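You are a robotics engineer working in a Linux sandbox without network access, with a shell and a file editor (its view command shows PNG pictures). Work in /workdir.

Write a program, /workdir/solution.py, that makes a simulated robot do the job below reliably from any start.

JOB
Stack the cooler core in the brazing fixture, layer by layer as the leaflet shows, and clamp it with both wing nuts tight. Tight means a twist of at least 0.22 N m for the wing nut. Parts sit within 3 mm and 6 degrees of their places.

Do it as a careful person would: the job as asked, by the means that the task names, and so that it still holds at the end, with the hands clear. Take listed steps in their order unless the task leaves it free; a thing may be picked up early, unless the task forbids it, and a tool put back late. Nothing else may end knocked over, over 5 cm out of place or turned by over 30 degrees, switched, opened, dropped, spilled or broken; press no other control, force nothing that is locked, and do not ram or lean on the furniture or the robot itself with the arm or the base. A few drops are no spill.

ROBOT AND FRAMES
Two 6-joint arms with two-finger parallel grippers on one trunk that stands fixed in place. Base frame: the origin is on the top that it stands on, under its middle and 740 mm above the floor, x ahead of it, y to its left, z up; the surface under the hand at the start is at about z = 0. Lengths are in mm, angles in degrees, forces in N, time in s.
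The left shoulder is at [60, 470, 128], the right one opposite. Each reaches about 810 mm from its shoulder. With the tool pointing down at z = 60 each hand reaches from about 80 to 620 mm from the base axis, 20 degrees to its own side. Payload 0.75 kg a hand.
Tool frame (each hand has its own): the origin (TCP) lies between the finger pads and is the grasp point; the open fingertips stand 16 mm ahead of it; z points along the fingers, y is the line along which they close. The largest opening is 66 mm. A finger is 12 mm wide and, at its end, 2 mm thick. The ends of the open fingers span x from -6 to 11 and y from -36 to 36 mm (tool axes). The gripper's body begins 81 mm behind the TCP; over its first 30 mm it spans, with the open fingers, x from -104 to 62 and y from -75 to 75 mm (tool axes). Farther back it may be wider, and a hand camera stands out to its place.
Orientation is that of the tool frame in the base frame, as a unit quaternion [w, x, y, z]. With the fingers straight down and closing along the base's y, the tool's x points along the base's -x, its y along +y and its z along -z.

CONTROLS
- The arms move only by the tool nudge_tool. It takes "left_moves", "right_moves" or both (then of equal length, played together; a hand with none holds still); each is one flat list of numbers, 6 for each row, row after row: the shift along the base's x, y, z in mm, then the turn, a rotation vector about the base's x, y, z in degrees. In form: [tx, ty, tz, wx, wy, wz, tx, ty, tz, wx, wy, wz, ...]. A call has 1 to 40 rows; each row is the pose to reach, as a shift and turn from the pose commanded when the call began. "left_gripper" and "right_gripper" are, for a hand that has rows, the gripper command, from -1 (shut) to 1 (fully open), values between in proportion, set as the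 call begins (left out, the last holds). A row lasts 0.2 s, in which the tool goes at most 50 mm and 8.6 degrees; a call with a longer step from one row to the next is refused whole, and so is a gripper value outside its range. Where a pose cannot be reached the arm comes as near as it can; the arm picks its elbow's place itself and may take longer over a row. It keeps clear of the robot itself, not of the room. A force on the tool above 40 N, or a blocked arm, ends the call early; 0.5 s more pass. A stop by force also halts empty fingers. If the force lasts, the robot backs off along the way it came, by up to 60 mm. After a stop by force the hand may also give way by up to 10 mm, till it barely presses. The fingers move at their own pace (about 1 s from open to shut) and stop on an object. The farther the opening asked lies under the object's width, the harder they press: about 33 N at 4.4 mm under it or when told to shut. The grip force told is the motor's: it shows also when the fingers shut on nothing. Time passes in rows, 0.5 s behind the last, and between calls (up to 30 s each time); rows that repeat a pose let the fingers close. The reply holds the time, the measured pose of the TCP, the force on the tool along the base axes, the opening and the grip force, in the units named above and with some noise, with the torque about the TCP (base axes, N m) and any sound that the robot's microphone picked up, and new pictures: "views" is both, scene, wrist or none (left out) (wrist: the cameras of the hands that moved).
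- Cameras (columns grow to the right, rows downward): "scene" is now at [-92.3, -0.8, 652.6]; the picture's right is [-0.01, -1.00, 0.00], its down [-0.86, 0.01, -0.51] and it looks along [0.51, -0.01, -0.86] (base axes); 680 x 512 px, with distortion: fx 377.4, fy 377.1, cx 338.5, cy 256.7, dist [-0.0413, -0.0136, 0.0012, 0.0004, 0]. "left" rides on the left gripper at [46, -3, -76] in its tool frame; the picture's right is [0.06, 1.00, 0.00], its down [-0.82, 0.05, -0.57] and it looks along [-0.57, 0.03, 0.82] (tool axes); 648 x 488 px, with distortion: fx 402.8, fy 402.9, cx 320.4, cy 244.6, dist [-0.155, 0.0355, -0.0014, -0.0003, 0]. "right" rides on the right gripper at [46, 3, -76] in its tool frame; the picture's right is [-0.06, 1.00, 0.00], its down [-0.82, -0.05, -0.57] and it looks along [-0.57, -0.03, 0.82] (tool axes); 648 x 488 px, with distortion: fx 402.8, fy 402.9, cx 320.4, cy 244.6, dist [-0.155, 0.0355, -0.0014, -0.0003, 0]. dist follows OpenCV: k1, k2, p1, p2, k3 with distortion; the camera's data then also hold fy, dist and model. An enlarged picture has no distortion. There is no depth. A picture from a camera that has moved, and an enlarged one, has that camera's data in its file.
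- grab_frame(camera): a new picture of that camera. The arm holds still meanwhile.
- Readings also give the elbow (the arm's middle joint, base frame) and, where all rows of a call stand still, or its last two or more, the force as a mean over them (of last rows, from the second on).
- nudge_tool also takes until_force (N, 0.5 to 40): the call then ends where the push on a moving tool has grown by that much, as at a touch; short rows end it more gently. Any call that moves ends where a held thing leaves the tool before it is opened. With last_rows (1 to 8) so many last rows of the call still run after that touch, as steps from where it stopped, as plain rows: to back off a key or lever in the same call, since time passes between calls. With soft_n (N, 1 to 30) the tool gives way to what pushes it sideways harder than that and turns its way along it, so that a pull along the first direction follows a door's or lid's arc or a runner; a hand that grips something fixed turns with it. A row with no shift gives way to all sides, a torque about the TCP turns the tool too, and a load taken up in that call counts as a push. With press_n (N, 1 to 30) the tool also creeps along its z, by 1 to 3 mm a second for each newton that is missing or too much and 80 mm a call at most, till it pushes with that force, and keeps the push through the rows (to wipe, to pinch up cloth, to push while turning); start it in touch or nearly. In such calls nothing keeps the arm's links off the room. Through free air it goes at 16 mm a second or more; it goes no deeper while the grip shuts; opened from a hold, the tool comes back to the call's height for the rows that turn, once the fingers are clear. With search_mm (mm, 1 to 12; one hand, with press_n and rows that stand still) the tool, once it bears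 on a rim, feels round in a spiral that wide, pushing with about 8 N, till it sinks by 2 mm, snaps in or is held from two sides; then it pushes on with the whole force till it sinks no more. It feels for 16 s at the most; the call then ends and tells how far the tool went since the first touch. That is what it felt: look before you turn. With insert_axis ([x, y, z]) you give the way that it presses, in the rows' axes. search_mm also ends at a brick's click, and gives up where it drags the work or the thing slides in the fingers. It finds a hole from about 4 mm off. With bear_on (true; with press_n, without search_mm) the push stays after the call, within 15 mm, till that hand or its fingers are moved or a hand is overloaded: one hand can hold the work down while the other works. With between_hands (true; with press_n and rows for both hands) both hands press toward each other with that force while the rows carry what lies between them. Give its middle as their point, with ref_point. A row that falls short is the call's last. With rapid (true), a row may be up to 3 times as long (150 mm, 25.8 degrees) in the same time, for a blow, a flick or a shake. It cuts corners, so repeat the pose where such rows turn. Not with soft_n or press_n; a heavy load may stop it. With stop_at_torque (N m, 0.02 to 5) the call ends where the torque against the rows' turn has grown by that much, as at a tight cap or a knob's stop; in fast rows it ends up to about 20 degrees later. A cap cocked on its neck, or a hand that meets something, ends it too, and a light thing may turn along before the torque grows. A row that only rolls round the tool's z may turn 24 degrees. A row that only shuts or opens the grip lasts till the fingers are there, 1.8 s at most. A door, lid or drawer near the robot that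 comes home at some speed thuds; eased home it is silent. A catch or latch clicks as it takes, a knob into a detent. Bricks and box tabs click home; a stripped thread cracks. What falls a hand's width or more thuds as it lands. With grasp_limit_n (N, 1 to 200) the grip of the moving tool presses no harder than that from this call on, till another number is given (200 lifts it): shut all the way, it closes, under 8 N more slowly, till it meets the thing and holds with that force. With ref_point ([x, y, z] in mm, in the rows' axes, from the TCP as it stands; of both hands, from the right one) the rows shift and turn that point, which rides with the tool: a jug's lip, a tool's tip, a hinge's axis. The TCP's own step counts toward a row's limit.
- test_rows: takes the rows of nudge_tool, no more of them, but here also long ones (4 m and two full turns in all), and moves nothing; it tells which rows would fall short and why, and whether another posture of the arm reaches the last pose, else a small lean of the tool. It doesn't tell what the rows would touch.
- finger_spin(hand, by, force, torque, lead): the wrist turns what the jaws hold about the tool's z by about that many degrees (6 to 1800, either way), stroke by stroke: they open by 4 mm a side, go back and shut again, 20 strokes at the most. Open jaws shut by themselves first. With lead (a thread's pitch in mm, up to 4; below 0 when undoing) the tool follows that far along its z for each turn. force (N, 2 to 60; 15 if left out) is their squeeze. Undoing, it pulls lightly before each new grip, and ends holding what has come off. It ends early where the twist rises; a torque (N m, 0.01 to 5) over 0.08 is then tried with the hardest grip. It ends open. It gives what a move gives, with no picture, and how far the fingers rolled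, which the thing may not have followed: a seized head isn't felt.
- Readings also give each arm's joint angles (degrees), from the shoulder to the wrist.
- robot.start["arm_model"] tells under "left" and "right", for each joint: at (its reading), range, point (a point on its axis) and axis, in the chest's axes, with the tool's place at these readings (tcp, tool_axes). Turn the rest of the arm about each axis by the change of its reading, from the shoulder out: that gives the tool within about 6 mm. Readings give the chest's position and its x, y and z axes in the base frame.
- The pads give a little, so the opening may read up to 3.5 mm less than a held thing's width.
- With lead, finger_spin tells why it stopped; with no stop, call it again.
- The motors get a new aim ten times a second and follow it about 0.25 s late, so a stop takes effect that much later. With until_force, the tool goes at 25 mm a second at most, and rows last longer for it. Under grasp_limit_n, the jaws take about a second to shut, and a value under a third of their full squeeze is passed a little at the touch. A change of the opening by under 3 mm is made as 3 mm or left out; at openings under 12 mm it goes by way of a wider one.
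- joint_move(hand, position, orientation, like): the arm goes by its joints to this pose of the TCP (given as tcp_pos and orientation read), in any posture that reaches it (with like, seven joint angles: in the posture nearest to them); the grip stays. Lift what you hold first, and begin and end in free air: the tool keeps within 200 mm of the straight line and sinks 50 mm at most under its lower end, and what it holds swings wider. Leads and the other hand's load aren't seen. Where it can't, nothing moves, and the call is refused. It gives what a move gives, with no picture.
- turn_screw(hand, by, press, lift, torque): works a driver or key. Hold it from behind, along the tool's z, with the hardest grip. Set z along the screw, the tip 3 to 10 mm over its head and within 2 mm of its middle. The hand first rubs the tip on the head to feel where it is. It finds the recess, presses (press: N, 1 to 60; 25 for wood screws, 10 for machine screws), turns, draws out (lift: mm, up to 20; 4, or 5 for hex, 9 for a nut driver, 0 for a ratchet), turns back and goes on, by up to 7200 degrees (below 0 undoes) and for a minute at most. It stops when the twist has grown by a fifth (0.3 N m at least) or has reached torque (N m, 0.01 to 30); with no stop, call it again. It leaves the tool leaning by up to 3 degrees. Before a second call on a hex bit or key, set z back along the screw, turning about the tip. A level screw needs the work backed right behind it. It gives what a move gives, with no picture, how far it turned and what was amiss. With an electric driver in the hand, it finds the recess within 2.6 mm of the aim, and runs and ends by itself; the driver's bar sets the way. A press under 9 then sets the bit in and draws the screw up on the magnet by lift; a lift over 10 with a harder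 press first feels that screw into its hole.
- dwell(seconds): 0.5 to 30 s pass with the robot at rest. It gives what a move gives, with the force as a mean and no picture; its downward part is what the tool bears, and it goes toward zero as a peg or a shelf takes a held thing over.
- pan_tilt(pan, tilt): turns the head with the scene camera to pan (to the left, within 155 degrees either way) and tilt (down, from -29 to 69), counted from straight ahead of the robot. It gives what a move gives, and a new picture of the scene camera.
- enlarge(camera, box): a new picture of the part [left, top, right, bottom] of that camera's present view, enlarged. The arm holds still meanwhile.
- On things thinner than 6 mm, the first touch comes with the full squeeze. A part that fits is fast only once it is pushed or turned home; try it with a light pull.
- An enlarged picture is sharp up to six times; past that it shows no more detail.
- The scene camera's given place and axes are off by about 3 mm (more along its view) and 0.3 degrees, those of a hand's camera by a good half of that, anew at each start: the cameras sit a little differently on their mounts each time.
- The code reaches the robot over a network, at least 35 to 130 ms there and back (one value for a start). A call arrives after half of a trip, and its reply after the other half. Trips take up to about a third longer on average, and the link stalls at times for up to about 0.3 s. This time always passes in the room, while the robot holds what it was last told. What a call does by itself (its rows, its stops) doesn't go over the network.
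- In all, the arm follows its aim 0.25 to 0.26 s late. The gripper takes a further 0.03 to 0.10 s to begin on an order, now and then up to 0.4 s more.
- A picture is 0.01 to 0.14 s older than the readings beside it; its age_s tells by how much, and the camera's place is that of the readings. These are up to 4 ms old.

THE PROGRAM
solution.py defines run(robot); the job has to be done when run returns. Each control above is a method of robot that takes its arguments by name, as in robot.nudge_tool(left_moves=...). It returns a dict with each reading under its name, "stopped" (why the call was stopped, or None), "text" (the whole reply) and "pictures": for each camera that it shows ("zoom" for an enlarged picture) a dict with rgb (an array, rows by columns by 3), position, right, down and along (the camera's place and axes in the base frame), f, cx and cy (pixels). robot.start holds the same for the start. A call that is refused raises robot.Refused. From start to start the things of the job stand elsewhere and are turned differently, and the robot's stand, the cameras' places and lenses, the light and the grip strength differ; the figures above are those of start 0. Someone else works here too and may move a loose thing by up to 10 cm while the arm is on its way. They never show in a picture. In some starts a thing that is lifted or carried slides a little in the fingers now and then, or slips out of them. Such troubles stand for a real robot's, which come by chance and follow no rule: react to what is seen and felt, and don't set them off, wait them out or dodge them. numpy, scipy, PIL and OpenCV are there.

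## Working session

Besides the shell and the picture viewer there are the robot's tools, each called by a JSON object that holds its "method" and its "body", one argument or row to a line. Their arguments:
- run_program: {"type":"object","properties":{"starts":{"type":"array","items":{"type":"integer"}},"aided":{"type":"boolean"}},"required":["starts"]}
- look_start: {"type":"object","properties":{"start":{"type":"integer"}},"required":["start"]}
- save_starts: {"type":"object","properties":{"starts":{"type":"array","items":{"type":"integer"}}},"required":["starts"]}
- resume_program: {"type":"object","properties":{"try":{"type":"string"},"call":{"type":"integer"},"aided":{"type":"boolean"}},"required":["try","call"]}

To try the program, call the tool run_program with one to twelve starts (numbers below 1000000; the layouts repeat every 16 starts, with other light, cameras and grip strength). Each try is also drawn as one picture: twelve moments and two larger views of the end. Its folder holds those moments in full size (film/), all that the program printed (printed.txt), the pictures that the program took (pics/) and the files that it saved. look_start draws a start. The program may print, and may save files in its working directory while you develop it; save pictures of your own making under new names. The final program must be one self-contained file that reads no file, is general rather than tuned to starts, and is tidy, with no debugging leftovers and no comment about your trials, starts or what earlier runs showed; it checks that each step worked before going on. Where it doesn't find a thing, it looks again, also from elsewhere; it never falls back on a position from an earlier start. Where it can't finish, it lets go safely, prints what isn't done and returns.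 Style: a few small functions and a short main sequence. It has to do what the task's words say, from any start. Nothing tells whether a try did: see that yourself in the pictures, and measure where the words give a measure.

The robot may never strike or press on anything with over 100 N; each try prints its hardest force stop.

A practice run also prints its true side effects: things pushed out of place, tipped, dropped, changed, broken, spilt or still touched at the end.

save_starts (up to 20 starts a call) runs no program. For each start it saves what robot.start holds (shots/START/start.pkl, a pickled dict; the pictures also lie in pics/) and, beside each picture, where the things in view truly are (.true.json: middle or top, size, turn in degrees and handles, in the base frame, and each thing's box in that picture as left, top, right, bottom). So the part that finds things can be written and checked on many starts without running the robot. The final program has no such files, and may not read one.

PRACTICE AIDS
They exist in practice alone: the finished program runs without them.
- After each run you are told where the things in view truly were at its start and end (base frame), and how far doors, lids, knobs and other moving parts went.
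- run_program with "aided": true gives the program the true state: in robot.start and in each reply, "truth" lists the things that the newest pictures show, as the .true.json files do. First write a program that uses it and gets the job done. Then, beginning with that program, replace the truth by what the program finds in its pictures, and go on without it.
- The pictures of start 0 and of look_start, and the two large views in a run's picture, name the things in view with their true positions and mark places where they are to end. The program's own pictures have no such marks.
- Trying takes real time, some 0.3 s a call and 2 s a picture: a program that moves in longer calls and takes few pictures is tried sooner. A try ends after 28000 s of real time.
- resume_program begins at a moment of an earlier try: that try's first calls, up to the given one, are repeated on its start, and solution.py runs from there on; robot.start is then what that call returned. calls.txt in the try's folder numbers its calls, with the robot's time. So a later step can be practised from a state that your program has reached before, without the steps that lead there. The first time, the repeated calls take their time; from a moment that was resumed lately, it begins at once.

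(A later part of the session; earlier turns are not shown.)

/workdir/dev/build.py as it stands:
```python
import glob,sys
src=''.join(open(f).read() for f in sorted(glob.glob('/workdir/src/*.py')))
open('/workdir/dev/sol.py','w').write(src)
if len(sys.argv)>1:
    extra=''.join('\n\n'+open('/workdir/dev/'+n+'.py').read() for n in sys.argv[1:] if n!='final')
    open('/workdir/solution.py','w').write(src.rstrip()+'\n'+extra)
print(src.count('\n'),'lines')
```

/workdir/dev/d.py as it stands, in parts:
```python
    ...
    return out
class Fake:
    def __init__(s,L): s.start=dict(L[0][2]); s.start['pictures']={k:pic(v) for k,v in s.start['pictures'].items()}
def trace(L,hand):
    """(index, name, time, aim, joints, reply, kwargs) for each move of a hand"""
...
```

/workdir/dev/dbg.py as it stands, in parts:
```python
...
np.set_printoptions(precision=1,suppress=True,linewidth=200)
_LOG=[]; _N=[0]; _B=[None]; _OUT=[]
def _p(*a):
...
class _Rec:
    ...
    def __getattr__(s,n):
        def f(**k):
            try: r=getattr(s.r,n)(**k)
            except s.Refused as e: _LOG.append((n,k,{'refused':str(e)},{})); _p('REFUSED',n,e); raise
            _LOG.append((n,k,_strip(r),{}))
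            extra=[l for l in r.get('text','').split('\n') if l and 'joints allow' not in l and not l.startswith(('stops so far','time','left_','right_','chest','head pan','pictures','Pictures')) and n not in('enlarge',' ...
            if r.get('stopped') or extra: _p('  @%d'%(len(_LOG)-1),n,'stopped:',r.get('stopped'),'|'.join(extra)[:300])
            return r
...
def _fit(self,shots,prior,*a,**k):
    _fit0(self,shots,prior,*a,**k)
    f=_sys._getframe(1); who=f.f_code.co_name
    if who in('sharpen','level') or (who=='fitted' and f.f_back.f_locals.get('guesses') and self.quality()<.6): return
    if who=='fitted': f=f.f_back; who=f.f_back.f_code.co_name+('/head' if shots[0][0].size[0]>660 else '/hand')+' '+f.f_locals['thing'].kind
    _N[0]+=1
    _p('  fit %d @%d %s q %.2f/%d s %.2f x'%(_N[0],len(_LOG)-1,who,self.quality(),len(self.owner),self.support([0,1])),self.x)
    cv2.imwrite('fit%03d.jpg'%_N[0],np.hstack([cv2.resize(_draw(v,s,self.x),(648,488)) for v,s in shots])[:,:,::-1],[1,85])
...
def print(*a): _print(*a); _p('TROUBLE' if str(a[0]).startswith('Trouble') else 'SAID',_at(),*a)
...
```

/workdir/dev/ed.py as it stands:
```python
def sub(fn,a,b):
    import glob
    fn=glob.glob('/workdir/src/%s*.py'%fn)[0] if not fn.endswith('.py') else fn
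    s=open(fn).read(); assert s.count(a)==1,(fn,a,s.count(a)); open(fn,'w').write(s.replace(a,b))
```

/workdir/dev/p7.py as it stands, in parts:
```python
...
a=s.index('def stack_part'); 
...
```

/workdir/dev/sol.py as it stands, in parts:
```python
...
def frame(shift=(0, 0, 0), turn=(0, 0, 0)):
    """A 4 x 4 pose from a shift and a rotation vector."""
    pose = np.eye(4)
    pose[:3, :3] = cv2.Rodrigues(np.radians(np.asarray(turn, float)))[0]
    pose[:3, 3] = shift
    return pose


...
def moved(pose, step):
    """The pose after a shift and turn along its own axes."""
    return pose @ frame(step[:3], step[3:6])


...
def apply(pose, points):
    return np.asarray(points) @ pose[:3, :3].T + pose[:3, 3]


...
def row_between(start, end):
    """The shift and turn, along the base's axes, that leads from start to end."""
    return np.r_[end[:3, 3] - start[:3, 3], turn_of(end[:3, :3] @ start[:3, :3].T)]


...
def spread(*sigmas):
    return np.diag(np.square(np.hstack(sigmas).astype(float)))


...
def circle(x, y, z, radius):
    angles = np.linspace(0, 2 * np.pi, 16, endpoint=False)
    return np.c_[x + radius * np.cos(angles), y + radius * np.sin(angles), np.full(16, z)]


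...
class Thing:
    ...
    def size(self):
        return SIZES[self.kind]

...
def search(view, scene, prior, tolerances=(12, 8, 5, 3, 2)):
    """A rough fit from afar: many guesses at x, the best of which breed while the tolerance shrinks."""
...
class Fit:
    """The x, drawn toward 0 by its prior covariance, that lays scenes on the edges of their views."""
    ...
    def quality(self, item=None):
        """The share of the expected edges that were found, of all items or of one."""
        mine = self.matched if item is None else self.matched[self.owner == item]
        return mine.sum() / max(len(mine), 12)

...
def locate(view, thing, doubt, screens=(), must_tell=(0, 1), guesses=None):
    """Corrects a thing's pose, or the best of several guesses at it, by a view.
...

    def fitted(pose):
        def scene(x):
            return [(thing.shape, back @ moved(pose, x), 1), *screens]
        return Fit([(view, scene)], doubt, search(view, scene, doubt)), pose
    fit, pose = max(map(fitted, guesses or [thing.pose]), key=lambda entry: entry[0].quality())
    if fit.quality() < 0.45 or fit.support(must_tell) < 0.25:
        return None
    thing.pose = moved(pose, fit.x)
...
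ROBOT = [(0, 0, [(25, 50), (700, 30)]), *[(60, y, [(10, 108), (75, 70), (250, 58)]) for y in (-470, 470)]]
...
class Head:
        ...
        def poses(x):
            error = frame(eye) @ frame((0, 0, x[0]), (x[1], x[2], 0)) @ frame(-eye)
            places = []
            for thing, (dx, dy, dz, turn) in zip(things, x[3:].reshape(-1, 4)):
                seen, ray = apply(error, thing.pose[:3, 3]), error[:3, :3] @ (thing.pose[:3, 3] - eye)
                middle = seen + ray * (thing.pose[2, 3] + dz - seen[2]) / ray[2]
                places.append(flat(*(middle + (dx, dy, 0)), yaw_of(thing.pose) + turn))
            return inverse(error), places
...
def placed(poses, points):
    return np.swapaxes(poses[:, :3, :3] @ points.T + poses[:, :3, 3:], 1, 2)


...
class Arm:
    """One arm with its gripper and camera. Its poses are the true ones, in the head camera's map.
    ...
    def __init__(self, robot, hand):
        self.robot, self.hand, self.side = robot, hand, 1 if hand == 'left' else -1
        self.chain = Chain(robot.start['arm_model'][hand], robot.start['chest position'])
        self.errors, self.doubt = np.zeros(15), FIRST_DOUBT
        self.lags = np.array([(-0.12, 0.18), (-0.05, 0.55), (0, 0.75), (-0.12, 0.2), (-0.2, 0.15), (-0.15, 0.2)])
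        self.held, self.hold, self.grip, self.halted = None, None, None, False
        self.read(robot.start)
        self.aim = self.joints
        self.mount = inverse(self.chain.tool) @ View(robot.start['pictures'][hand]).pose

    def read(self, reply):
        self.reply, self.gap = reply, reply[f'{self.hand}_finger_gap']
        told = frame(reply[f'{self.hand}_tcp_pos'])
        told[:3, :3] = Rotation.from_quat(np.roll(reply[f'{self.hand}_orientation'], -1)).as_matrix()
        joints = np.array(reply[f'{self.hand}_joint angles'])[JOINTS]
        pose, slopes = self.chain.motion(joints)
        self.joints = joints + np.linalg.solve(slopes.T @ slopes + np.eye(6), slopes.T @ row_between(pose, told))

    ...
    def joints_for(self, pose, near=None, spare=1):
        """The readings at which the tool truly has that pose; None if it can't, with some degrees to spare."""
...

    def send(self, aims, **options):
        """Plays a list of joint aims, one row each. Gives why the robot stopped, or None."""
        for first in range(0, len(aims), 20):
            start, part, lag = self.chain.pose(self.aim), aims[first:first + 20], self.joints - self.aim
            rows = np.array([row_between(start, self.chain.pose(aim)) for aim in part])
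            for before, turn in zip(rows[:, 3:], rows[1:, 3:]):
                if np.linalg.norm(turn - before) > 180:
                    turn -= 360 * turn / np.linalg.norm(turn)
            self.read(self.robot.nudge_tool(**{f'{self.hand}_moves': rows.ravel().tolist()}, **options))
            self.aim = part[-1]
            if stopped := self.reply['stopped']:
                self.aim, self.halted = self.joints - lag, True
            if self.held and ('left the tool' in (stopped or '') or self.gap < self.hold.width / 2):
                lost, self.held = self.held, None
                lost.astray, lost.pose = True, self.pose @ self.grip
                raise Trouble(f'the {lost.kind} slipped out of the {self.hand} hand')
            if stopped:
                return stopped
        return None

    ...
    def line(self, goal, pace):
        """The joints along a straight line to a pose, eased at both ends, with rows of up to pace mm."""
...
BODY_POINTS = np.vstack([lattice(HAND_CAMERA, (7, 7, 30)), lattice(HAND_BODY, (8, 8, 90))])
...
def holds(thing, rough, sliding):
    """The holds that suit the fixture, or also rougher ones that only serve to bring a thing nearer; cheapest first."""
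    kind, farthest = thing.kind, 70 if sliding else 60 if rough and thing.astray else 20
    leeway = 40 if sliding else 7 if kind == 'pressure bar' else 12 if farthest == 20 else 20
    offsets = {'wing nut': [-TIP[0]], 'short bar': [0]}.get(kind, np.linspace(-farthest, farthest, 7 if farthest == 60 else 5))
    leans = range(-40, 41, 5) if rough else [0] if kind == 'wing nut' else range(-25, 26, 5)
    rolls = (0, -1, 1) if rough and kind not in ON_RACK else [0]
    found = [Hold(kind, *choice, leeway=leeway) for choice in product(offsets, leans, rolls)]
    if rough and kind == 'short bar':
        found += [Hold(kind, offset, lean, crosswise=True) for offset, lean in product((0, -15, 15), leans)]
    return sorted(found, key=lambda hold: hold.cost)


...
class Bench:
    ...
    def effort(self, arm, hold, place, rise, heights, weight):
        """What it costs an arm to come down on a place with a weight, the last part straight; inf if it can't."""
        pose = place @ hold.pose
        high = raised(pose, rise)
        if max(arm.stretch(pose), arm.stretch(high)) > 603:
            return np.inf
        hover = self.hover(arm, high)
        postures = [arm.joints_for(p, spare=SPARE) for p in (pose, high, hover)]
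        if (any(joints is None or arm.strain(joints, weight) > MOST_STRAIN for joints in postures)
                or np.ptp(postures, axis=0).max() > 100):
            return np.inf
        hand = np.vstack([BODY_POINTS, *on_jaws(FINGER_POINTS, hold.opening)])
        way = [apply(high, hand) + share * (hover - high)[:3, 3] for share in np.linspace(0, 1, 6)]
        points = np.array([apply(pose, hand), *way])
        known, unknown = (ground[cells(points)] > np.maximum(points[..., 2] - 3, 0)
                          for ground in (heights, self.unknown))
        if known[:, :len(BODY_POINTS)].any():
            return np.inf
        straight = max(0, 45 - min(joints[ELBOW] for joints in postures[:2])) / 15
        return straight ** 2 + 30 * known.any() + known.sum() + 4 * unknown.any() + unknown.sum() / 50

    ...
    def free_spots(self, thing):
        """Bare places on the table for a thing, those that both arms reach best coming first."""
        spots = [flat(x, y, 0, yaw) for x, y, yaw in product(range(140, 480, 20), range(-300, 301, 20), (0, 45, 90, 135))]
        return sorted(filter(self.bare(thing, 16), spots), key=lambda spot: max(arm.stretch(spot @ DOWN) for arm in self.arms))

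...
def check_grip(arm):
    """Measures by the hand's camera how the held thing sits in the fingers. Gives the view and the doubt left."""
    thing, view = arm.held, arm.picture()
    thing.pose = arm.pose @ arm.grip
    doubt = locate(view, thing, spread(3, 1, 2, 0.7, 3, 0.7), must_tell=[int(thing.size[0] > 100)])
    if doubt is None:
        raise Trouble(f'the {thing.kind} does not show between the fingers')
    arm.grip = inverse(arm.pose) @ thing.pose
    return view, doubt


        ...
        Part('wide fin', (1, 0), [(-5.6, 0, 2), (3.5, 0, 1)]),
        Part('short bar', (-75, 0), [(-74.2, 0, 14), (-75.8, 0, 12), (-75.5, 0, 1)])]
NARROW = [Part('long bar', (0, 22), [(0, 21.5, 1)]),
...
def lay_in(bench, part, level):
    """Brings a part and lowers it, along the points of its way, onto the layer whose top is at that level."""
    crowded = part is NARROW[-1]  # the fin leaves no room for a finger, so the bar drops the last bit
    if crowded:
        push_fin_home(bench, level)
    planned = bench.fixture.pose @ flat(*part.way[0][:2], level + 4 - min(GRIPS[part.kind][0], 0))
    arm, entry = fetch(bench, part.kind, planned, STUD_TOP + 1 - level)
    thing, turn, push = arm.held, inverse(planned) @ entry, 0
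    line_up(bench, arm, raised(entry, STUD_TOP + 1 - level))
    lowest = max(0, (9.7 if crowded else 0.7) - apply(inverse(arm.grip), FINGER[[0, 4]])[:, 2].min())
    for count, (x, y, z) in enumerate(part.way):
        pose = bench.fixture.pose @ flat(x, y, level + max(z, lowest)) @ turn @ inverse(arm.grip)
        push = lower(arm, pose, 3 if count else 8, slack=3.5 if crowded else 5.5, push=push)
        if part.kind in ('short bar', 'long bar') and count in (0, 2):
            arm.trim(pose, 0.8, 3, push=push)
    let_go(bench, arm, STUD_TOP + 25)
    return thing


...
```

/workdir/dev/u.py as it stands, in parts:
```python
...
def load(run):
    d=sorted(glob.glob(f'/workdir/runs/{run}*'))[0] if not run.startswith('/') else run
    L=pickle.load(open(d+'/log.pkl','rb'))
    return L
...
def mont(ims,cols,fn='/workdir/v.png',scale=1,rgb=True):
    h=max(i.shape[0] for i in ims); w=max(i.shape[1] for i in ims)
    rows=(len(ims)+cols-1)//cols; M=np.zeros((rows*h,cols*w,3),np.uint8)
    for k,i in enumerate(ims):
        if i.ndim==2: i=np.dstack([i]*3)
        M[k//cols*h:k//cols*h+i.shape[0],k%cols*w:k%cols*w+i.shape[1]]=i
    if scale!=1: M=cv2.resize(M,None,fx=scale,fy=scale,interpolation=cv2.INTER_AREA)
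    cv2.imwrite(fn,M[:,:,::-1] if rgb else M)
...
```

{"method": "run_program", "body": {
  "starts": [53]
}}

```text
start 53: the program ran to its end; ended at 103 s after 840 calls; force stops 0; side effects: none; picture: runs/031_start53/film.png
truly, at the start (base frame, mm): thick side plate middle [564.0, -285.0, 15.0], turned -95.0 degrees; short bar middle [321.0, -383.0, 5.0], turned 76.0 degrees; short bar middle [79.0, -344.0, 5.0], turned -161.0 degrees; wide fin middle [311.0, 142.0, 5.0], turned -170.0 degrees; thin parting sheet middle [479.0, -278.0, 13.0], turned -95.0 degrees; long bar middle [572.0, 230.0, 5.0], turned -116.0 degrees; long bar middle [455.0, 229.0, 5.0], turned -106.0 degrees; narrow fin middle [380.0, 284.0, 5.0], turned -78.0 degrees; thin parting sheet middle [395.0, -270.0, 13.0], turned -95.0 degrees; short bar middle [106.0, 118.0, 5.0], turned 52.0 degrees; short bar middle [156.0, -85.0, 5.0], turned 54.0 degrees; wide fin middle [133.0, 301.0, 5.0], turned 18.0 degrees; thick side plate middle [310.0, -263.0, 15.0], turned -95.0 degrees; graphite block middle [389.0, -29.0, 5.0], turned -85.0 degrees; pressure bar middle [507.0, -60.0, 5.0], turned -97.0 degrees; wing nut middle [224.0, -350.0, 10.0], turned -117.0 degrees
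truly, at the end (base frame, mm): thick side plate middle [564.0, -285.0, 15.0], turned -95.0 degrees; short bar middle [321.0, -383.0, 5.0], turned 76.0 degrees; short bar middle [79.0, -344.0, 5.0], turned -161.0 degrees; wide fin middle [311.0, 142.0, 5.0], turned -170.0 degrees; thin parting sheet middle [479.0, -278.0, 13.0], turned -95.0 degrees; long bar middle [572.0, 230.0, 5.0], turned -116.0 degrees; long bar middle [455.0, 229.0, 5.0], turned -106.0 degrees; narrow fin middle [380.0, 284.0, 5.0], turned -78.0 degrees; thin parting sheet middle [395.0, -270.0, 13.0], turned -95.0 degrees; short bar middle [106.0, 118.0, 5.0], turned 52.0 degrees; short bar middle [156.0, -85.0, 5.0], turned 54.0 degrees; wide fin middle [133.0, 301.0, 5.0], turned 18.0 degrees; thick side plate middle [310.0, -263.0, 15.0], turned -95.0 degrees; graphite block middle [389.0, -29.0, 5.0], turned -85.0 degrees; pressure bar middle [507.0, -60.0, 5.0], turned -97.0 degrees; wing nut middle [224.0, -350.0, 10.0], turned -117.0 degrees
calls 6 real 125 s
```

```bash
cd /workdir/dev; cat ../runs/031_start53/trace.txt | cut -c1-900; python3 - <<'EOF'
from d import *
import re,collections
R=pickle.load(open('/workdir/runs/031_start53/guard.pkl','rb'))
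print(len(R),collections.Counter(re.sub(r'[-\d.]+','N',t)[:200] for _,t in R).most_common(12))
EOF
```

```text
dict_keys(['stopped', 'text', 'right hand would fall short', 'pictures']) right hand would fall short: row 5 (row 5: the arm would meet the robot's body; short by 91.0 mm and 0.0 degrees; no clear posture reaches the last pose from here)
dict_keys(['stopped', 'text', 'every row is in reach', 'pictures']) every row is in reach
833 [('every row is in reach', 424), ("right hand would fall short: row N (row N: the arm would meet the robot's body; short by N mm and N degrees; no clear posture reaches the last pose from here)", 227), ("right hand would fall short: row N (row N: the arm would meet the robot's body; short by N mm and N degrees; no clear posture reaches the last pose from here; it does with the tool turned by [N, N, N]", 167), ("right hand would fall short: row N, N (row N: the arm would meet the robot's body; short by N mm and N degrees; no clear posture reaches the last pose from here; it does with the tool turned by [N, N,", 8), ("right hand would fall short: row N (row N: the arm would meet the robot's body; short by N mm and N degrees; another posture of the arm reaches the last pose)", 4), ("right hand would fall short: row N, N (row N: the arm would meet the robot's body; short by N mm and N degrees; no clear posture reaches the last pose from here)", 3)]
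```

```bash
cd /workdir/dev; python3 - <<'EOF'
from d import *
import re
R=pickle.load(open('/workdir/runs/031_start53/guard.pkl','rb'))
P=np.array([p for p,_ in R]); ok=np.array(['every' in t for _,t in R])
im=np.full((1000,1300,3),255,np.uint8)
def px(x,y): return (int(200-y*1.8),int(700-x*2.4*0.75))
for p,o in zip(P,ok):
    c=(0,160,0) if o else (255,0,0); a=p[:3,3]; b=a+10*p[:3,0]
    if p[2,2]<-.999 and a[2]<20: cv2.circle(im,px(*a[:2]),3,c,-1); cv2.line(im,px(*a[:2]),px(*b[:2]),c,1)
cv2.circle(im,px(60,-470),int(108*1.8),(0,0,0)); cv2.circle(im,px(0,0),int(50*1.8),(0,0,0)); cv2.circle(im,px(79,-344),6,(0,0,255))
mont([im],1)
foot=P[:,1,3]<-230
d=np.linalg.norm(P[:,:2,3]-np.where(foot[:,None],(60,-470),(0,0)),axis=1)
for name,m in(('foot',foot),('mast',~foot)):
    print(name,'ok min d',np.sort(d[m&ok])[:12].round(),'bad max d',np.sort(d[m&~ok])[-12:].round())
EOF
```

```text
foot ok min d [128. 133. 133. 138. 140. 141. 142. 145. 145. 146. 146. 146.] bad max d [185. 185. 186. 188. 189. 189. 191. 191. 192. 196. 201. 202.]
mast ok min d [70. 74. 75. 76. 81. 84. 86. 87. 87. 88. 88. 91.] bad max d [108. 108. 109. 111. 111. 113. 116. 117. 119. 120. 121. 152.]
```

View /workdir/v.png

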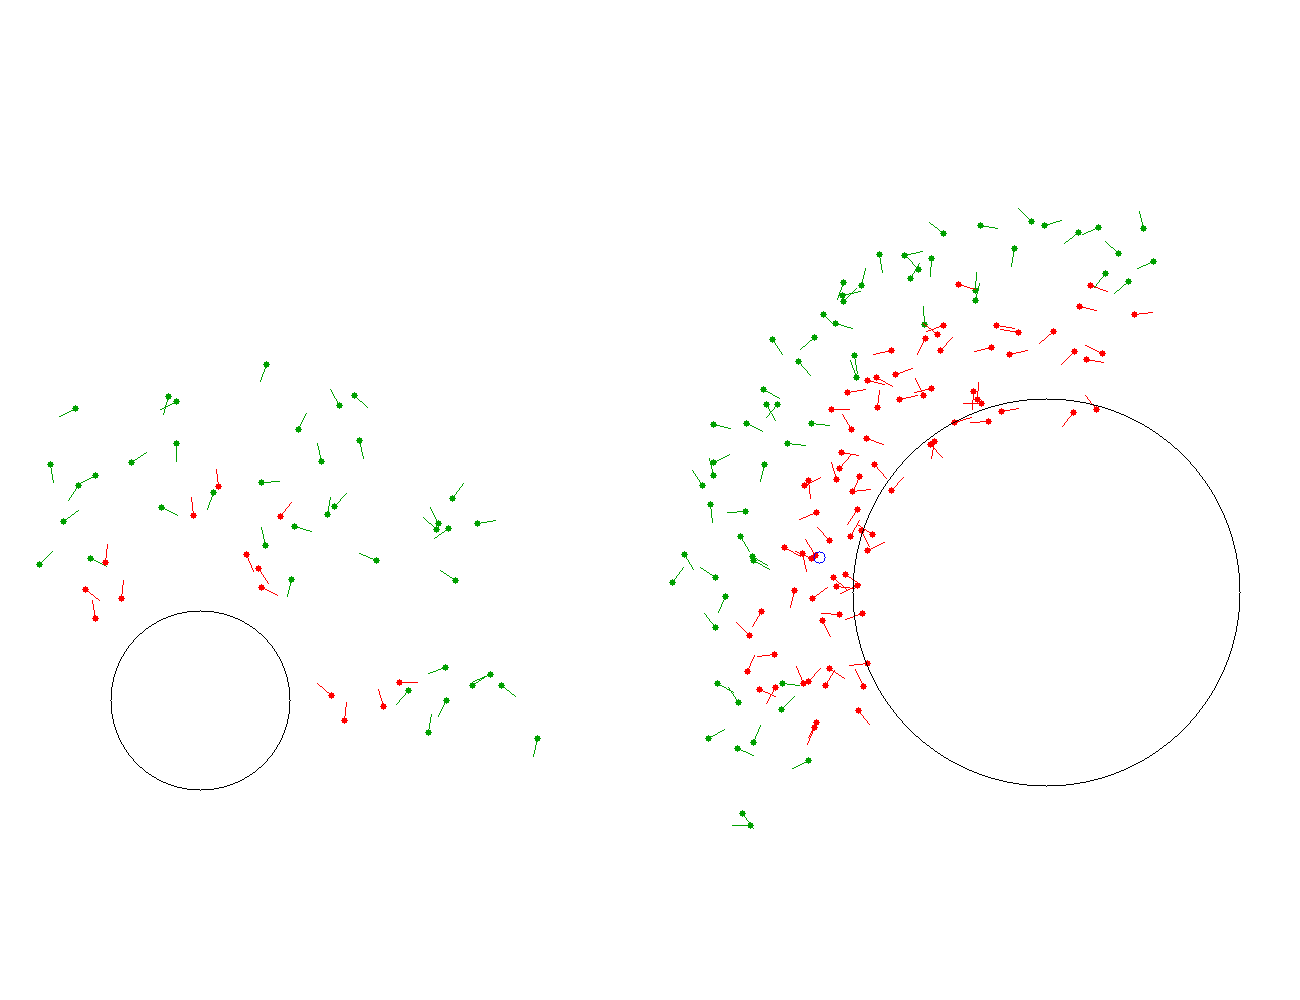

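```bash
cd /workdir/dev; cat > e29.py <<'EOF'
from d import *
import re
from scipy.optimize import minimize
R=pickle.load(open('/workdir/runs/031_start53/guard.pkl','rb'))
P=np.array([p for p,_ in R]); ok=np.array(['every' in t for _,t in R])
foot=P[:,1,3]<-230
L=load('031_start53'); a=Arm(Fake(L),'right')
J=np.array([a.joints_for(p) for p in P])
hand=np.vstack([BODY_POINTS])
for name,m,c in(('foot',foot,(60,-470)),('mast',~foot,(0,0))):
    Q=placed(P[m],hand); r=np.linalg.norm(Q[...,:2]-c,axis=2).min(1); o=ok[m]
    print(name,'body dist: ok',np.percentile(r[o],[0,2,10,25]).round(),'bad',np.percentile(r[~o],[75,90,98,100]).round())
    for z in (0,-50,-100,-150,-200):
        q=placed(P[m],np.array([[0,0,z]]))[:,0]; r=np.linalg.norm(q[:,:2]-c,axis=1)
        print('  axis',z,'ok',np.percentile(r[o],[0,2,10,25]).round(),'bad',np.percentile(r[~o],[75,90,98,100]).round())
print('elbow ok',np.percentile(J[foot&ok,2],[50,90,98,100]),'bad',np.percentile(J[foot&~ok,2],[0,2,10,50]))
print(a.chain.limits)
m=foot
for i in np.flatnonzero(m&~ok):
    Q=apply(P[i],hand); r=np.linalg.norm(Q[:,:2]-(60,-470),axis=1).min()
    if r>100: print(P[i,:3,3].round(),J[i].round(),round(r),R[i][1][60:120])
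EOF
python3 e29.py | head -70
```

```text
foot body dist: ok [25. 43. 62. 79.] bad [ 64.  79.  96. 112.]
  axis 0 ok [128. 140. 158. 172.] bad [152. 169. 189. 202.]
  axis -50 ok [128. 152. 165. 176.] bad [151. 164. 180. 188.]
  axis -100 ok [128. 152. 167. 181.] bad [154. 167. 180. 187.]
  axis -150 ok [128. 149. 165. 184.] bad [156. 174. 190. 201.]
  axis -200 ok [107. 144. 164. 183.] bad [158. 184. 207. 221.]
mast body dist: ok [ 2.  3.  6. 25.] bad [ 8. 17. 35. 38.]
  axis 0 ok [ 70.  81.  97. 116.] bad [102. 113. 121. 152.]
  axis -50 ok [ 65.  88. 100. 116.] bad [ 95. 103. 117. 132.]
  axis -100 ok [ 56.  84.  99. 118.] bad [ 95. 110. 115. 119.]
  axis -150 ok [ 48.  76.  97. 117.] bad [ 97. 111. 126. 135.]
  axis -200 ok [ 41.  67.  94. 116.] bad [102. 118. 142. 154.]
elbow ok [147.69 154.48 157.06 163.36] bad [144.89 147.34 151.83 159.97]
[[-175.  175.]
 [-104.   70.]
 [  19.  178.]
 [-175.  175.]
 [-105.  126.]
 [-175.  175.]]
[ 164. -389.   50.] [ 43. -12. 145.  -4.  72.  -7.] 102 t the robot's body; short by 46.0 mm and 0.0 degrees; no cle
[ -26. -299.   17.] [142. -10. 152. -33.  49. -52.] 112 t the robot's body; short by 8.0 mm and 0.0 degrees; no clea
[ 223. -371.   17.] [   5.  -11.  153.   34.   48. -124.] 107 t the robot's body; short by 7.0 mm and 0.0 degrees; no clea
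[ 243. -518.   17.] [ -41.  -11.  153.   34.   48. -126.] 108 t the robot's body; short by 12.0 mm and 0.0 degrees; no cle
[ 185. -404.   17.] [ 37.  -5. 146.  -7.  63. -11.] 107 t the robot's body; short by 80.0 mm and 0.0 degrees; anothe
```

```bash
cd /workdir/dev; cat > p11.py <<'EOF'
from ed import sub
sub('50','''    def send(self, aims, **options):
        """Plays a list of joint aims, one row each. Gives why the robot stopped, or None."""
        for first in range(0, len(aims), 20):
            start, part, lag = self.chain.pose(self.aim), aims[first:first + 20], self.joints - self.aim
            rows = np.array([row_between(start, self.chain.pose(aim)) for aim in part])
            for before, turn in zip(rows[:, 3:], rows[1:, 3:]):
                if np.linalg.norm(turn - before) > 180:
                    turn -= 360 * turn / np.linalg.norm(turn)
            self.read(self.robot.nudge_tool(**{f'{self.hand}_moves': rows.ravel().tolist()}, **options))
''','''    def moves(self, aims):
        """A list of joint aims as the robot's rows."""
        rows = np.array([row_between(self.chain.pose(self.aim), self.chain.pose(aim)) for aim in aims])
        for before, turn in zip(rows[:, 3:], rows[1:, 3:]):
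            if np.linalg.norm(turn - before) > 180:
                turn -= 360 * turn / np.linalg.norm(turn)
        return {f'{self.hand}_moves': rows.ravel().tolist()}

    def meets_body(self, poses):
        """Asks whether the robot would stop the arm short of its own body on a way through some poses."""
        key = poses[-1].round(2).tobytes()
        if key not in self.asked:
            aims = [self.joints_for(pose) for pose in poses]
            self.asked[key] = any(aim is None for aim in aims) or 'body' in self.robot.test_rows(
                **self.moves([*np.linspace(self.aim, aims[0], 5)[1:], *aims[1:]]))['text']
        return self.asked[key]

    def send(self, aims, **options):
        """Plays a list of joint aims, one row each. Gives why the robot stopped, or None."""
        for begin in range(0, len(aims), 20):
            part, lag = aims[begin:begin + 20], self.joints - self.aim
            self.read(self.robot.nudge_tool(**self.moves(part), **options))
''')
sub('50','''        self.held, self.hold, self.grip, self.halted = None, None, None, False
''','''        self.held, self.hold, self.grip, self.halted, self.asked = None, None, None, False, {}
''')
sub('60','''            return np.inf
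        straight =''','''            return np.inf
        for x, y, rings in ROBOT:
            inward = np.r_[(x, y) - apply(pose, (0, 0, -75))[:2], 0]
            distance = np.linalg.norm(inward)
            if distance < rings[0][1] + 100 and arm.meets_body([hover, *frame(inward * 8 / distance) @ [high, pose]]):
                return np.inf
        straight =''')
sub('60','product(range(140, 480, 20)','product(range(160, 480, 20)')
sub('60','product((0, -15, 15), leans)','product((0, -18, 18), leans)')
sub('30','''    def fitted(pose):
        def scene(x):
            return [(thing.shape, back @ moved(pose, x), 1), *screens]
        return Fit([(view, scene)], doubt, search(view, scene, doubt)), pose
    fit, pose = max(map(fitted, guesses or [thing.pose]), key=lambda entry: entry[0].quality())
''','''    def fitted(pose):
        def scene(x):
            return [(thing.shape, back @ moved(pose, x), 1), *screens]
        fits = [Fit([(view, scene)], doubt, guess) for guess in (search(view, scene, doubt), None)]
        return max(fits, key=Fit.quality), pose
    fit, pose = max(map(fitted, guesses or [thing.pose]), key=lambda entry: entry[0].quality())
''')
sub('70','''    doubt = locate(view, thing, spread(3, 1, 2, 0.7, 3, 0.7), must_tell=[int(thing.size[0] > 100)])
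''','''    closer = copy(view)
    closer.open = view.open | (thing.kind == 'short bar')  # its ends, at the fingers, tell how far off it is
    doubt = locate(closer, thing, spread(3, 1, 2, 0.7, 3, 0.7), must_tell=[int(thing.size[0] > 100)])
''')
sub('70',"[(-74.2, 0, 14), (-75.8, 0, 12), (-75.5, 0, 1)]","[(-74.2, 0, 14), (-77.5, 0, 12), (-77, 0, 3), (-75.5, 0, 1)]")
sub('70',"count in (0, 2):","count in (0, len(part.way) - 1):")
sub('dbg.py','''    f=_sys._getframe(1); who=f.f_code.co_name
''','''    f=_sys._getframe(1); who=f.f_code.co_name
    if who=='<listcomp>': f=f.f_back; who=f.f_code.co_name
    if who=='fitted' and a and a[0] is None and self.quality()<=_Q[0]+.02: return
    _Q[0]=self.quality()
''')
sub('dbg.py','_LOG=[]; _N=[0];','_Q=[0]; _LOG=[]; _N=[0];')
sub('dbg.py',"n not in('enlarge','grab_frame','pan_tilt')]","n not in('enlarge','grab_frame','pan_tilt','test_rows')]")
sub('d.py','''class Fake:
''','''class Fake:
    def test_rows(s,**k): return {'text':'body'}
''')
EOF
python3 p11.py; python3 --version; python3 build.py dbg x0; grep -n "fitted" dbg.py
```

```text
Python 3.13.15
1762 lines
34:    if who=='fitted' and a and a[0] is None and self.quality()<=_Q[0]+.02: return
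36:    if who in('sharpen','level') or (who=='fitted' and f.f_back.f_locals.get('guesses') and self.quality()<.6): return
37:    if who=='fitted': f=f.f_back; who=f.f_back.f_code.co_name+('/head' if shots[0][0].size[0]>660 else '/hand')+' '+f.f_locals['thing'].kind
```

{"method": "run_program", "body": {
  "starts": [69,70,76,66,79,67,74,78]
}}

```text
start 69: the program ran to its end; ended at 1669 s after 769 calls; force stops 0; side effects: none; picture: runs/032_start69/film.png
truly, at the start (base frame, mm): thick side plate middle [564.0, -285.0, 15.0], turned -95.0 degrees; short bar middle [321.0, -383.0, 5.0], turned 76.0 degrees; short bar middle [79.0, -344.0, 5.0], turned -161.0 degrees; wide fin middle [311.0, 142.0, 5.0], turned -170.0 degrees; thin parting sheet middle [479.0, -278.0, 13.0], turned -95.0 degrees; long bar middle [572.0, 230.0, 5.0], turned -116.0 degrees; long bar middle [455.0, 229.0, 5.0], turned -106.0 degrees; narrow fin middle [380.0, 284.0, 5.0], turned -78.0 degrees; thin parting sheet middle [395.0, -270.0, 13.0], turned -95.0 degrees; short bar middle [106.0, 118.0, 5.0], turned 52.0 degrees; short bar middle [156.0, -85.0, 5.0], turned 54.0 degrees; wide fin middle [133.0, 301.0, 5.0], turned 18.0 degrees; thick side plate middle [310.0, -263.0, 15.0], turned -95.0 degrees; graphite block middle [389.0, -29.0, 5.0], turned -85.0 degrees; pressure bar middle [507.0, -60.0, 5.0], turned -97.0 degrees; wing nut middle [224.0, -350.0, 10.0], turned -117.0 degrees
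truly, at the end (base frame, mm): thick side plate middle [259.0, -31.0, 52.0], turned -90.0 degrees; short bar middle [260.0, -106.0, 22.0], turned -90.0 degrees; short bar middle [260.0, 44.0, 45.0], turned 90.0 degrees; wide fin middle [260.0, -32.0, 45.0], turned 89.0 degrees; thin parting sheet middle [260.0, -31.0, 39.0], turned 90.0 degrees; long bar middle [239.0, -33.0, 33.0], turned -90.0 degrees; long bar middle [282.0, -31.0, 33.0], turned -90.0 degrees; thin parting sheet middle [260.0, -30.0, 28.0], turned 90.0 degrees; short bar middle [261.0, 44.0, 22.0], turned 90.0 degrees; short bar middle [258.0, -106.0, 45.0], turned -91.0 degrees; wide fin middle [260.0, -31.0, 22.0], turned -90.0 degrees; thick side plate middle [259.0, -30.0, 14.0], turned 90.0 degrees; graphite block middle [260.0, -30.0, 60.0], turned 90.0 degrees; pressure bar middle [260.0, -31.0, 70.0], turned -90.0 degrees; wing nut middle [260.0, 54.0, 85.0], turned -104.0 degrees; wing nut middle [259.0, -115.0, 85.0], turned 62.0 degrees
The core is stacked and both wing nuts are tight.
calls 770 real 1167 s

start 70: the program ran to its end; ended at 1152 s after 911 calls; force stops 0; side effects: none; picture: runs/032_start70/film.png
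truly, at the start (base frame, mm): thick side plate middle [510.0, -206.0, 15.0], turned -92.0 degrees; short bar middle [523.0, 34.0, 5.0], turned -99.0 degrees; short bar middle [458.0, 39.0, 5.0], turned -176.0 degrees; wide fin middle [310.0, 337.0, 5.0], turned -78.0 degrees; thin parting sheet middle [425.0, -203.0, 13.0], turned -92.0 degrees; long bar middle [460.0, 278.0, 5.0], turned -87.0 degrees; long bar middle [550.0, 178.0, 5.0], turned 85.0 degrees; narrow fin middle [397.0, 341.0, 5.0], turned -87.0 degrees; thin parting sheet middle [340.0, -200.0, 13.0], turned -92.0 degrees; short bar middle [163.0, 253.0, 5.0], turned 60.0 degrees; short bar middle [169.0, 68.0, 5.0], turned 9.0 degrees; wide fin middle [205.0, 420.0, 5.0], turned 72.0 degrees; thick side plate middle [255.0, -197.0, 15.0], turned -92.0 degrees; graphite block middle [417.0, 121.0, 5.0], turned 2.0 degrees; pressure bar middle [604.0, 197.0, 5.0], turned 92.0 degrees; wing nut middle [248.0, -330.0, 10.0], turned -178.0 degrees
truly, at the end (base frame, mm): thick side plate middle [510.0, -206.0, 15.0], turned -92.0 degrees; short bar middle [523.0, 34.0, 5.0], turned -99.0 degrees; short bar middle [260.0, -6.0, 45.0], turned -90.0 degrees; wide fin middle [259.0, 69.0, 22.0], turned 90.0 degrees; thin parting sheet middle [261.0, 71.0, 39.0], turned 90.0 degrees; long bar middle [238.0, 68.0, 33.0], turned -90.0 degrees; narrow fin middle [261.0, 70.0, 33.0], turned 90.0 degrees; thin parting sheet middle [260.0, 70.0, 28.0], turned 90.0 degrees; short bar middle [259.0, 146.0, 22.0], turned 90.0 degrees; short bar middle [261.0, -6.0, 22.0], turned -90.0 degrees; wide fin middle [205.0, 420.0, 5.0], turned 72.0 degrees; thick side plate middle [260.0, 70.0, 15.0], turned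 90.0 degrees; graphite block middle [417.0, 121.0, 5.0], turned 2.0 degrees; pressure bar middle [604.0, 197.0, 5.0], turned 92.0 degrees; wing nut middle [248.0, -330.0, 10.0], turned -178.0 degrees; wing nut middle [627.0, -277.0, 10.0], turned 3.0 degrees
Trouble: the thin sheet slipped out of the right hand.
Trouble: no arm can bring the wide fin to its place.
Trouble: no arm can bring the wide fin to its place.
Trouble: no arm can bring the wide fin to its place.
Trouble: no arm can bring the wide fin to its place.
Trouble: no arm can bring the wide fin to its place.
Trouble: no arm can bring the wide fin to its place.
Giving up. Not done: lay a wide fin in layer 6; lay a short bar in layer 6; lay a thick plate in layer 7; lay a graphite block in layer 8; lay a pressure bar in layer 9; put the right wing nut on; tighten the right wing nut; put the left wing nut on; tighten the left wing nut; check the right wing nut again.
calls 912 real 1058 s

start 76: the program ran to its end; ended at 2001 s after 925 calls; force stops 0; side effects: none; picture: runs/032_start76/film.png
truly, at the start (base frame, mm): thick side plate middle [491.0, -172.0, 15.0], turned -91.0 degrees; short bar middle [175.0, -158.0, 5.0], turned -7.0 degrees; short bar middle [126.0, 37.0, 5.0], turned 29.0 degrees; wide fin middle [318.0, 317.0, 5.0], turned 86.0 degrees; thin parting sheet middle [406.0, -170.0, 13.0], turned -91.0 degrees; long bar middle [509.0, 402.0, 5.0], turned 130.0 degrees; long bar middle [450.0, 218.0, 5.0], turned -85.0 degrees; narrow fin middle [397.0, 250.0, 5.0], turned -89.0 degrees; thin parting sheet middle [321.0, -168.0, 13.0], turned -91.0 degrees; short bar middle [570.0, 261.0, 5.0], turned -158.0 degrees; short bar middle [538.0, 133.0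, 5.0], turned -120.0 degrees; wide fin middle [135.0, 275.0, 5.0], turned 80.0 degrees; thick side plate middle [236.0, -165.0, 15.0], turned -91.0 degrees; graphite block middle [463.0, 28.0, 5.0], turned 89.0 degrees; pressure bar middle [586.0, -17.0, 5.0], turned 102.0 degrees; wing nut middle [320.0, -303.0, 10.0], turned 37.0 degrees
truly, at the end (base frame, mm): thick side plate middle [260.0, 71.0, 52.0], turned 90.0 degrees; short bar middle [261.0, -6.0, 22.0], turned 90.0 degrees; short bar middle [260.0, 145.0, 22.0], turned 90.0 degrees; wide fin middle [261.0, 69.0, 45.0], turned -90.0 degrees; thin parting sheet middle [261.0, 71.0, 39.0], turned 90.0 degrees; long bar middle [238.0, 70.0, 33.0], turned -90.0 degrees; long bar middle [283.0, 69.0, 33.0], turned 90.0 degrees; narrow fin middle [261.0, 69.0, 33.0], turned 90.0 degrees; thin parting sheet middle [260.0, 70.0, 28.0], turned -90.0 degrees; short bar middle [261.0, -6.0, 45.0], turned -90.0 degrees; short bar middle [261.0, 145.0, 45.0], turned -90.0 degrees; wide fin middle [261.0, 69.0, 22.0], turned 90.0 degrees; thick side plate middle [261.0, 70.0, 14.0], turned 90.0 degrees; graphite block middle [260.0, 70.0, 60.0], turned -90.0 degrees; pressure bar middle [260.0, 69.0, 70.0], turned -90.0 degrees; wing nut middle [260.0, 155.0, 85.0], turned -107.0 degrees
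Trouble: the wide fin slipped out of the left hand.
Trouble: the thin sheet slipped out of the right hand.
Trouble: the left hand met something 5 mm too early.
The core is stacked and both wing nuts are tight.
calls 926 real 1380 s

start 66: the program ran to its end; ended at 1711 s after 796 calls; force stops 0; side effects: none; picture: runs/032_start66/film.png
truly, at the start (base frame, mm): thick side plate middle [504.0, -233.0, 15.0], turned -85.0 degrees; short bar middle [78.0, -349.0, 5.0], turned -14.0 degrees; short bar middle [286.0, -401.0, 5.0], turned 139.0 degrees; wide fin middle [323.0, 276.0, 5.0], turned 95.0 degrees; thin parting sheet middle [420.0, -241.0, 13.0], turned -85.0 degrees; long bar middle [592.0, 223.0, 5.0], turned -108.0 degrees; long bar middle [181.0, 284.0, 5.0], turned -125.0 degrees; narrow fin middle [440.0, 222.0, 5.0], turned -87.0 degrees; thin parting sheet middle [335.0, -249.0, 13.0], turned -85.0 degrees; short bar middle [339.0, 13.0, 5.0], turned 19.0 degrees; short bar middle [555.0, 58.0, 5.0], turned 111.0 degrees; wide fin middle [93.0, 117.0, 5.0], turned 9.0 degrees; thick side plate middle [250.0, -256.0, 15.0], turned -85.0 degrees; graphite block middle [436.0, -19.0, 5.0], turned -62.0 degrees; pressure bar middle [111.0, -77.0, 5.0], turned 91.0 degrees; wing nut middle [454.0, -361.0, 10.0], turned -150.0 degrees
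truly, at the end (base frame, mm): thick side plate middle [260.0, -30.0, 52.0], turned 90.0 degrees; short bar middle [261.0, -106.0, 45.0], turned -90.0 degrees; short bar middle [261.0, -106.0, 22.0], turned -90.0 degrees; wide fin middle [260.0, -32.0, 45.0], turned -90.0 degrees; thin parting sheet middle [261.0, -30.0, 39.0], turned 90.0 degrees; long bar middle [238.0, -31.0, 33.0], turned -90.0 degrees; long bar middle [283.0, -30.0, 33.0], turned -90.0 degrees; thin parting sheet middle [260.0, -31.0, 28.0], turned 90.0 degrees; short bar middle [260.0, 44.0, 22.0], turned 90.0 degrees; short bar middle [260.0, 45.0, 45.0], turned 90.0 degrees; wide fin middle [261.0, -32.0, 22.0], turned -90.0 degrees; thick side plate middle [260.0, -30.0, 14.0], turned 90.0 degrees; graphite block middle [260.0, -30.0, 60.0], turned -90.0 degrees; pressure bar middle [261.0, -30.0, 70.0], turned -90.0 degrees; wing nut middle [260.0, -115.0, 85.0], turned -142.0 degrees; wing nut middle [260.0, 54.0, 85.0], turned -163.0 degrees
The core is stacked and both wing nuts are tight.
calls 797 real 1197 s

start 79: the program ran to its end; ended at 1782 s after 839 calls; force stops 0; side effects: none; picture: runs/032_start79/film.png
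truly, at the start (base frame, mm): thick side plate middle [519.0, -190.0, 15.0], turned -94.0 degrees; short bar middle [361.0, -51.0, 5.0], turned 115.0 degrees; short bar middle [281.0, -290.0, 5.0], turned 108.0 degrees; wide fin middle [315.0, 344.0, 5.0], turned -82.0 degrees; thin parting sheet middle [434.0, -184.0, 13.0], turned -94.0 degrees; long bar middle [571.0, 311.0, 5.0], turned -79.0 degrees; long bar middle [505.0, 340.0, 5.0], turned 83.0 degrees; narrow fin middle [415.0, 262.0, 5.0], turned -88.0 degrees; thin parting sheet middle [349.0, -179.0, 13.0], turned -94.0 degrees; short bar middle [502.0, -13.0, 5.0], turned -110.0 degrees; short bar middle [429.0, -60.0, 5.0], turned 58.0 degrees; wide fin middle [128.0, 288.0, 5.0], turned 70.0 degrees; thick side plate middle [264.0, -173.0, 15.0], turned -94.0 degrees; graphite block middle [423.0, 62.0, 5.0], turned -91.0 degrees; pressure bar middle [587.0, 100.0, 5.0], turned -96.0 degrees; wing nut middle [479.0, -307.0, 10.0], turned 94.0 degrees
truly, at the end (base frame, mm): thick side plate middle [260.0, 71.0, 52.0], turned 90.0 degrees; short bar middle [260.0, 146.0, 22.0], turned 90.0 degrees; short bar middle [259.0, -6.0, 22.0], turned -91.0 degrees; wide fin middle [261.0, 69.0, 45.0], turned 90.0 degrees; thin parting sheet middle [259.0, 69.0, 39.0], turned 90.0 degrees; long bar middle [239.0, 70.0, 33.0], turned 90.0 degrees; long bar middle [283.0, 70.0, 33.0], turned -90.0 degrees; narrow fin middle [261.0, 70.0, 33.0], turned 90.0 degrees; thin parting sheet middle [260.0, 69.0, 28.0], turned 90.0 degrees; short bar middle [260.0, 145.0, 45.0], turned -90.0 degrees; short bar middle [261.0, -6.0, 45.0], turned -90.0 degrees; wide fin middle [260.0, 69.0, 22.0], turned -91.0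 degrees; thick side plate middle [260.0, 69.0, 14.0], turned 90.0 degrees; graphite block middle [260.0, 71.0, 60.0], turned 90.0 degrees; pressure bar middle [260.0, 70.0, 70.0], turned -90.0 degrees; wing nut middle [260.0, 155.0, 85.0], turned -110.0 degrees
The core is stacked and both wing nuts are tight.
calls 840 real 1229 s

start 67: the program ran to its end; ended at 1859 s after 934 calls; force stops 0; side effects: none; picture: runs/032_start67/film.png
truly, at the start (base frame, mm): thick side plate middle [535.0, -147.0, 15.0], turned -82.0 degrees; short bar middle [478.0, -330.0, 5.0], turned -129.0 degrees; short bar middle [281.0, -352.0, 5.0], turned -155.0 degrees; wide fin middle [423.0, 132.0, 5.0], turned -98.0 degrees; thin parting sheet middle [451.0, -159.0, 13.0], turned -82.0 degrees; long bar middle [493.0, 300.0, 5.0], turned 95.0 degrees; long bar middle [460.0, 305.0, 5.0], turned -90.0 degrees; narrow fin middle [352.0, 362.0, 5.0], turned 35.0 degrees; thin parting sheet middle [367.0, -172.0, 13.0], turned -82.0 degrees; short bar middle [183.0, -302.0, 5.0], turned -87.0 degrees; short bar middle [381.0, -21.0, 5.0], turned -84.0 degrees; wide fin middle [106.0, 304.0, 5.0], turned 134.0 degrees; thick side plate middle [283.0, -185.0, 15.0], turned -82.0 degrees; graphite block middle [555.0, 159.0, 5.0], turned 88.0 degrees; pressure bar middle [496.0, 70.0, 5.0], turned -90.0 degrees; wing nut middle [361.0, -308.0, 10.0], turned -4.0 degrees
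truly, at the end (base frame, mm): thick side plate middle [265.0, 69.0, 52.0], turned -95.0 degrees; short bar middle [264.0, 145.0, 45.0], turned 86.0 degrees; short bar middle [259.0, -7.0, 22.0], turned 85.0 degrees; wide fin middle [265.0, 70.0, 22.0], turned -95.0 degrees; thin parting sheet middle [265.0, 69.0, 39.0], turned 85.0 degrees; long bar middle [243.0, 72.0, 33.0], turned -95.0 degrees; narrow fin middle [267.0, 69.0, 33.0], turned -95.0 degrees; thin parting sheet middle [266.0, 69.0, 28.0], turned 85.0 degrees; short bar middle [260.0, -7.0, 45.0], turned 85.0 degrees; short bar middle [270.0, 144.0, 22.0], turned -95.0 degrees; wide fin middle [265.0, 70.0, 45.0], turned 86.0 degrees; thick side plate middle [265.0, 68.0, 14.0], turned 85.0 degrees; graphite block middle [266.0, 69.0, 60.0], turned 85.0 degrees; pressure bar middle [265.0, 68.0, 70.0], turned 85.0 degrees; wing nut middle [148.0, 170.0, 10.0], turned -17.0 degrees; wing nut middle [258.0, -16.0, 84.0], turned 174.0 degrees
Trouble: the wide fin slipped out of the left hand.
Trouble: a wing nut does not show on its stud.
Trouble: a wing nut does not show on its stud.
Trouble: a wing nut does not show on its stud.
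Trouble: a wing nut does not show on its stud.
Trouble: a wing nut does not show on its stud.
Trouble: a wing nut does not show on its stud.
Giving up. Not done: tighten the left wing nut; check the right wing nut again.
calls 935 real 1420 s

start 74: the program ran to its end; ended at 3647 s after 1719 calls; force stops 0; side effects: none; picture: runs/032_start74/film.png
truly, at the start (base frame, mm): thick side plate middle [391.0, -152.0, 15.0], turned -92.0 degrees; short bar middle [155.0, -358.0, 5.0], turned 15.0 degrees; short bar middle [399.0, -284.0, 5.0], turned -165.0 degrees; wide fin middle [316.0, 278.0, 5.0], turned -104.0 degrees; thin parting sheet middle [306.0, -149.0, 13.0], turned -92.0 degrees; long bar middle [541.0, 395.0, 5.0], turned -69.0 degrees; long bar middle [457.0, 334.0, 5.0], turned -99.0 degrees; narrow fin middle [400.0, 299.0, 5.0], turned -87.0 degrees; thin parting sheet middle [221.0, -145.0, 13.0], turned -92.0 degrees; short bar middle [122.0, 61.0, 5.0], turned -168.0 degrees; short bar middle [335.0, 51.0, 5.0], turned 172.0 degrees; wide fin middle [116.0, 239.0, 5.0], turned 90.0 degrees; thick side plate middle [136.0, -142.0, 15.0], turned -92.0 degrees; graphite block middle [468.0, 72.0, 5.0], turned -98.0 degrees; pressure bar middle [573.0, 118.0, 5.0], turned -107.0 degrees; wing nut middle [474.0, -243.0, 10.0], turned 26.0 degrees
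truly, at the end (base frame, mm): thick side plate middle [237.0, 91.0, 14.0], turned 79.0 degrees; short bar middle [250.0, 166.0, 45.0], turned -100.0 degrees; short bar middle [225.0, 17.0, 22.0], turned 79.0 degrees; wide fin middle [237.0, 90.0, 45.0], turned 79.0 degrees; thin parting sheet middle [237.0, 92.0, 39.0], turned 80.0 degrees; long bar middle [215.0, 95.0, 33.0], turned 80.0 degrees; narrow fin middle [238.0, 91.0, 33.0], turned 79.0 degrees; thin parting sheet middle [237.0, 92.0, 28.0], turned 80.0 degrees; short bar middle [223.0, 17.0, 45.0], turned 79.0 degrees; short bar middle [251.0, 166.0, 22.0], turned 80.0 degrees; wide fin middle [237.0, 90.0, 22.0], turned -100.0 degrees; thick side plate middle [238.0, 92.0, 52.0], turned 80.0 degrees; graphite block middle [237.0, 91.0, 59.0], turned 80.0 degrees; pressure bar middle [237.0, 92.0, 69.0], turned -100.0 degrees; wing nut middle [474.0, -243.0, 10.0], turned 26.0 degrees; wing nut middle [222.0, 8.0, 92.0], turned -113.0 degrees
Trouble: the narrow fin is not where it was.
Trouble: the left hand met something 24 mm too early.
Trouble: a wing nut does not show on its stud.
Trouble: a wing nut does not get tight.
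Trouble: a wing nut does not get tight.
Trouble: a wing nut does not get tight.
Trouble: a wing nut does not get tight.
Trouble: a wing nut does not get tight.
Giving up. Not done: tighten the right wing nut; put the left wing nut on; tighten the left wing nut; check the right wing nut again.
calls 1720 real 1951 s

start 78: the program ran to its end; ended at 2280 s after 1023 calls; force stops 0; side effects: none; picture: runs/032_start78/film.png
truly, at the start (base frame, mm): thick side plate middle [396.0, -228.0, 15.0], turned -93.0 degrees; short bar middle [328.0, -391.0, 5.0], turned -34.0 degrees; short bar middle [483.0, -202.0, 5.0], turned 57.0 degrees; wide fin middle [332.0, 305.0, 5.0], turned -90.0 degrees; thin parting sheet middle [311.0, -223.0, 13.0], turned -93.0 degrees; long bar middle [573.0, 386.0, 5.0], turned -137.0 degrees; long bar middle [547.0, 96.0, 5.0], turned 101.0 degrees; narrow fin middle [415.0, 333.0, 5.0], turned -78.0 degrees; thin parting sheet middle [226.0, -219.0, 13.0], turned -93.0 degrees; short bar middle [352.0, 175.0, 5.0], turned -111.0 degrees; short bar middle [431.0, 143.0, 5.0], turned -81.0 degrees; wide fin middle [197.0, 330.0, 5.0], turned -2.0 degrees; thick side plate middle [141.0, -214.0, 15.0], turned -93.0 degrees; graphite block middle [388.0, 31.0, 5.0], turned 89.0 degrees; pressure bar middle [494.0, 82.0, 5.0], turned -88.0 degrees; wing nut middle [467.0, -306.0, 10.0], turned -64.0 degrees
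truly, at the end (base frame, mm): thick side plate middle [260.0, 70.0, 52.0], turned 90.0 degrees; short bar middle [261.0, -6.0, 45.0], turned 90.0 degrees; short bar middle [261.0, 146.0, 45.0], turned -90.0 degrees; wide fin middle [260.0, 69.0, 45.0], turned 90.0 degrees; thin parting sheet middle [261.0, 69.0, 39.0], turned 90.0 degrees; long bar middle [283.0, 69.0, 33.0], turned 90.0 degrees; long bar middle [237.0, 69.0, 33.0], turned -90.0 degrees; narrow fin middle [261.0, 70.0, 33.0], turned 90.0 degrees; thin parting sheet middle [259.0, 71.0, 28.0], turned 90.0 degrees; short bar middle [261.0, -5.0, 22.0], turned 90.0 degrees; short bar middle [260.0, 146.0, 22.0], turned -90.0 degrees; wide fin middle [261.0, 70.0, 22.0], turned -90.0 degrees; thick side plate middle [259.0, 70.0, 14.0], turned 90.0 degrees; graphite block middle [260.0, 70.0, 60.0], turned -90.0 degrees; pressure bar middle [260.0, 70.0, 70.0], turned 90.0 degrees; wing nut middle [260.0, -15.0, 85.0], turned 70.0 degrees
Trouble: the thin sheet slipped out of the right hand.
Trouble: the thin sheet slipped out of the right hand.
Trouble: the thin sheet slipped out of the right hand.
Trouble: the left hand met something 6 mm too early.
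Trouble: the graphite block slipped out of the left hand.
The core is stacked and both wing nuts are tight.
calls 1024 real 1586 s
```

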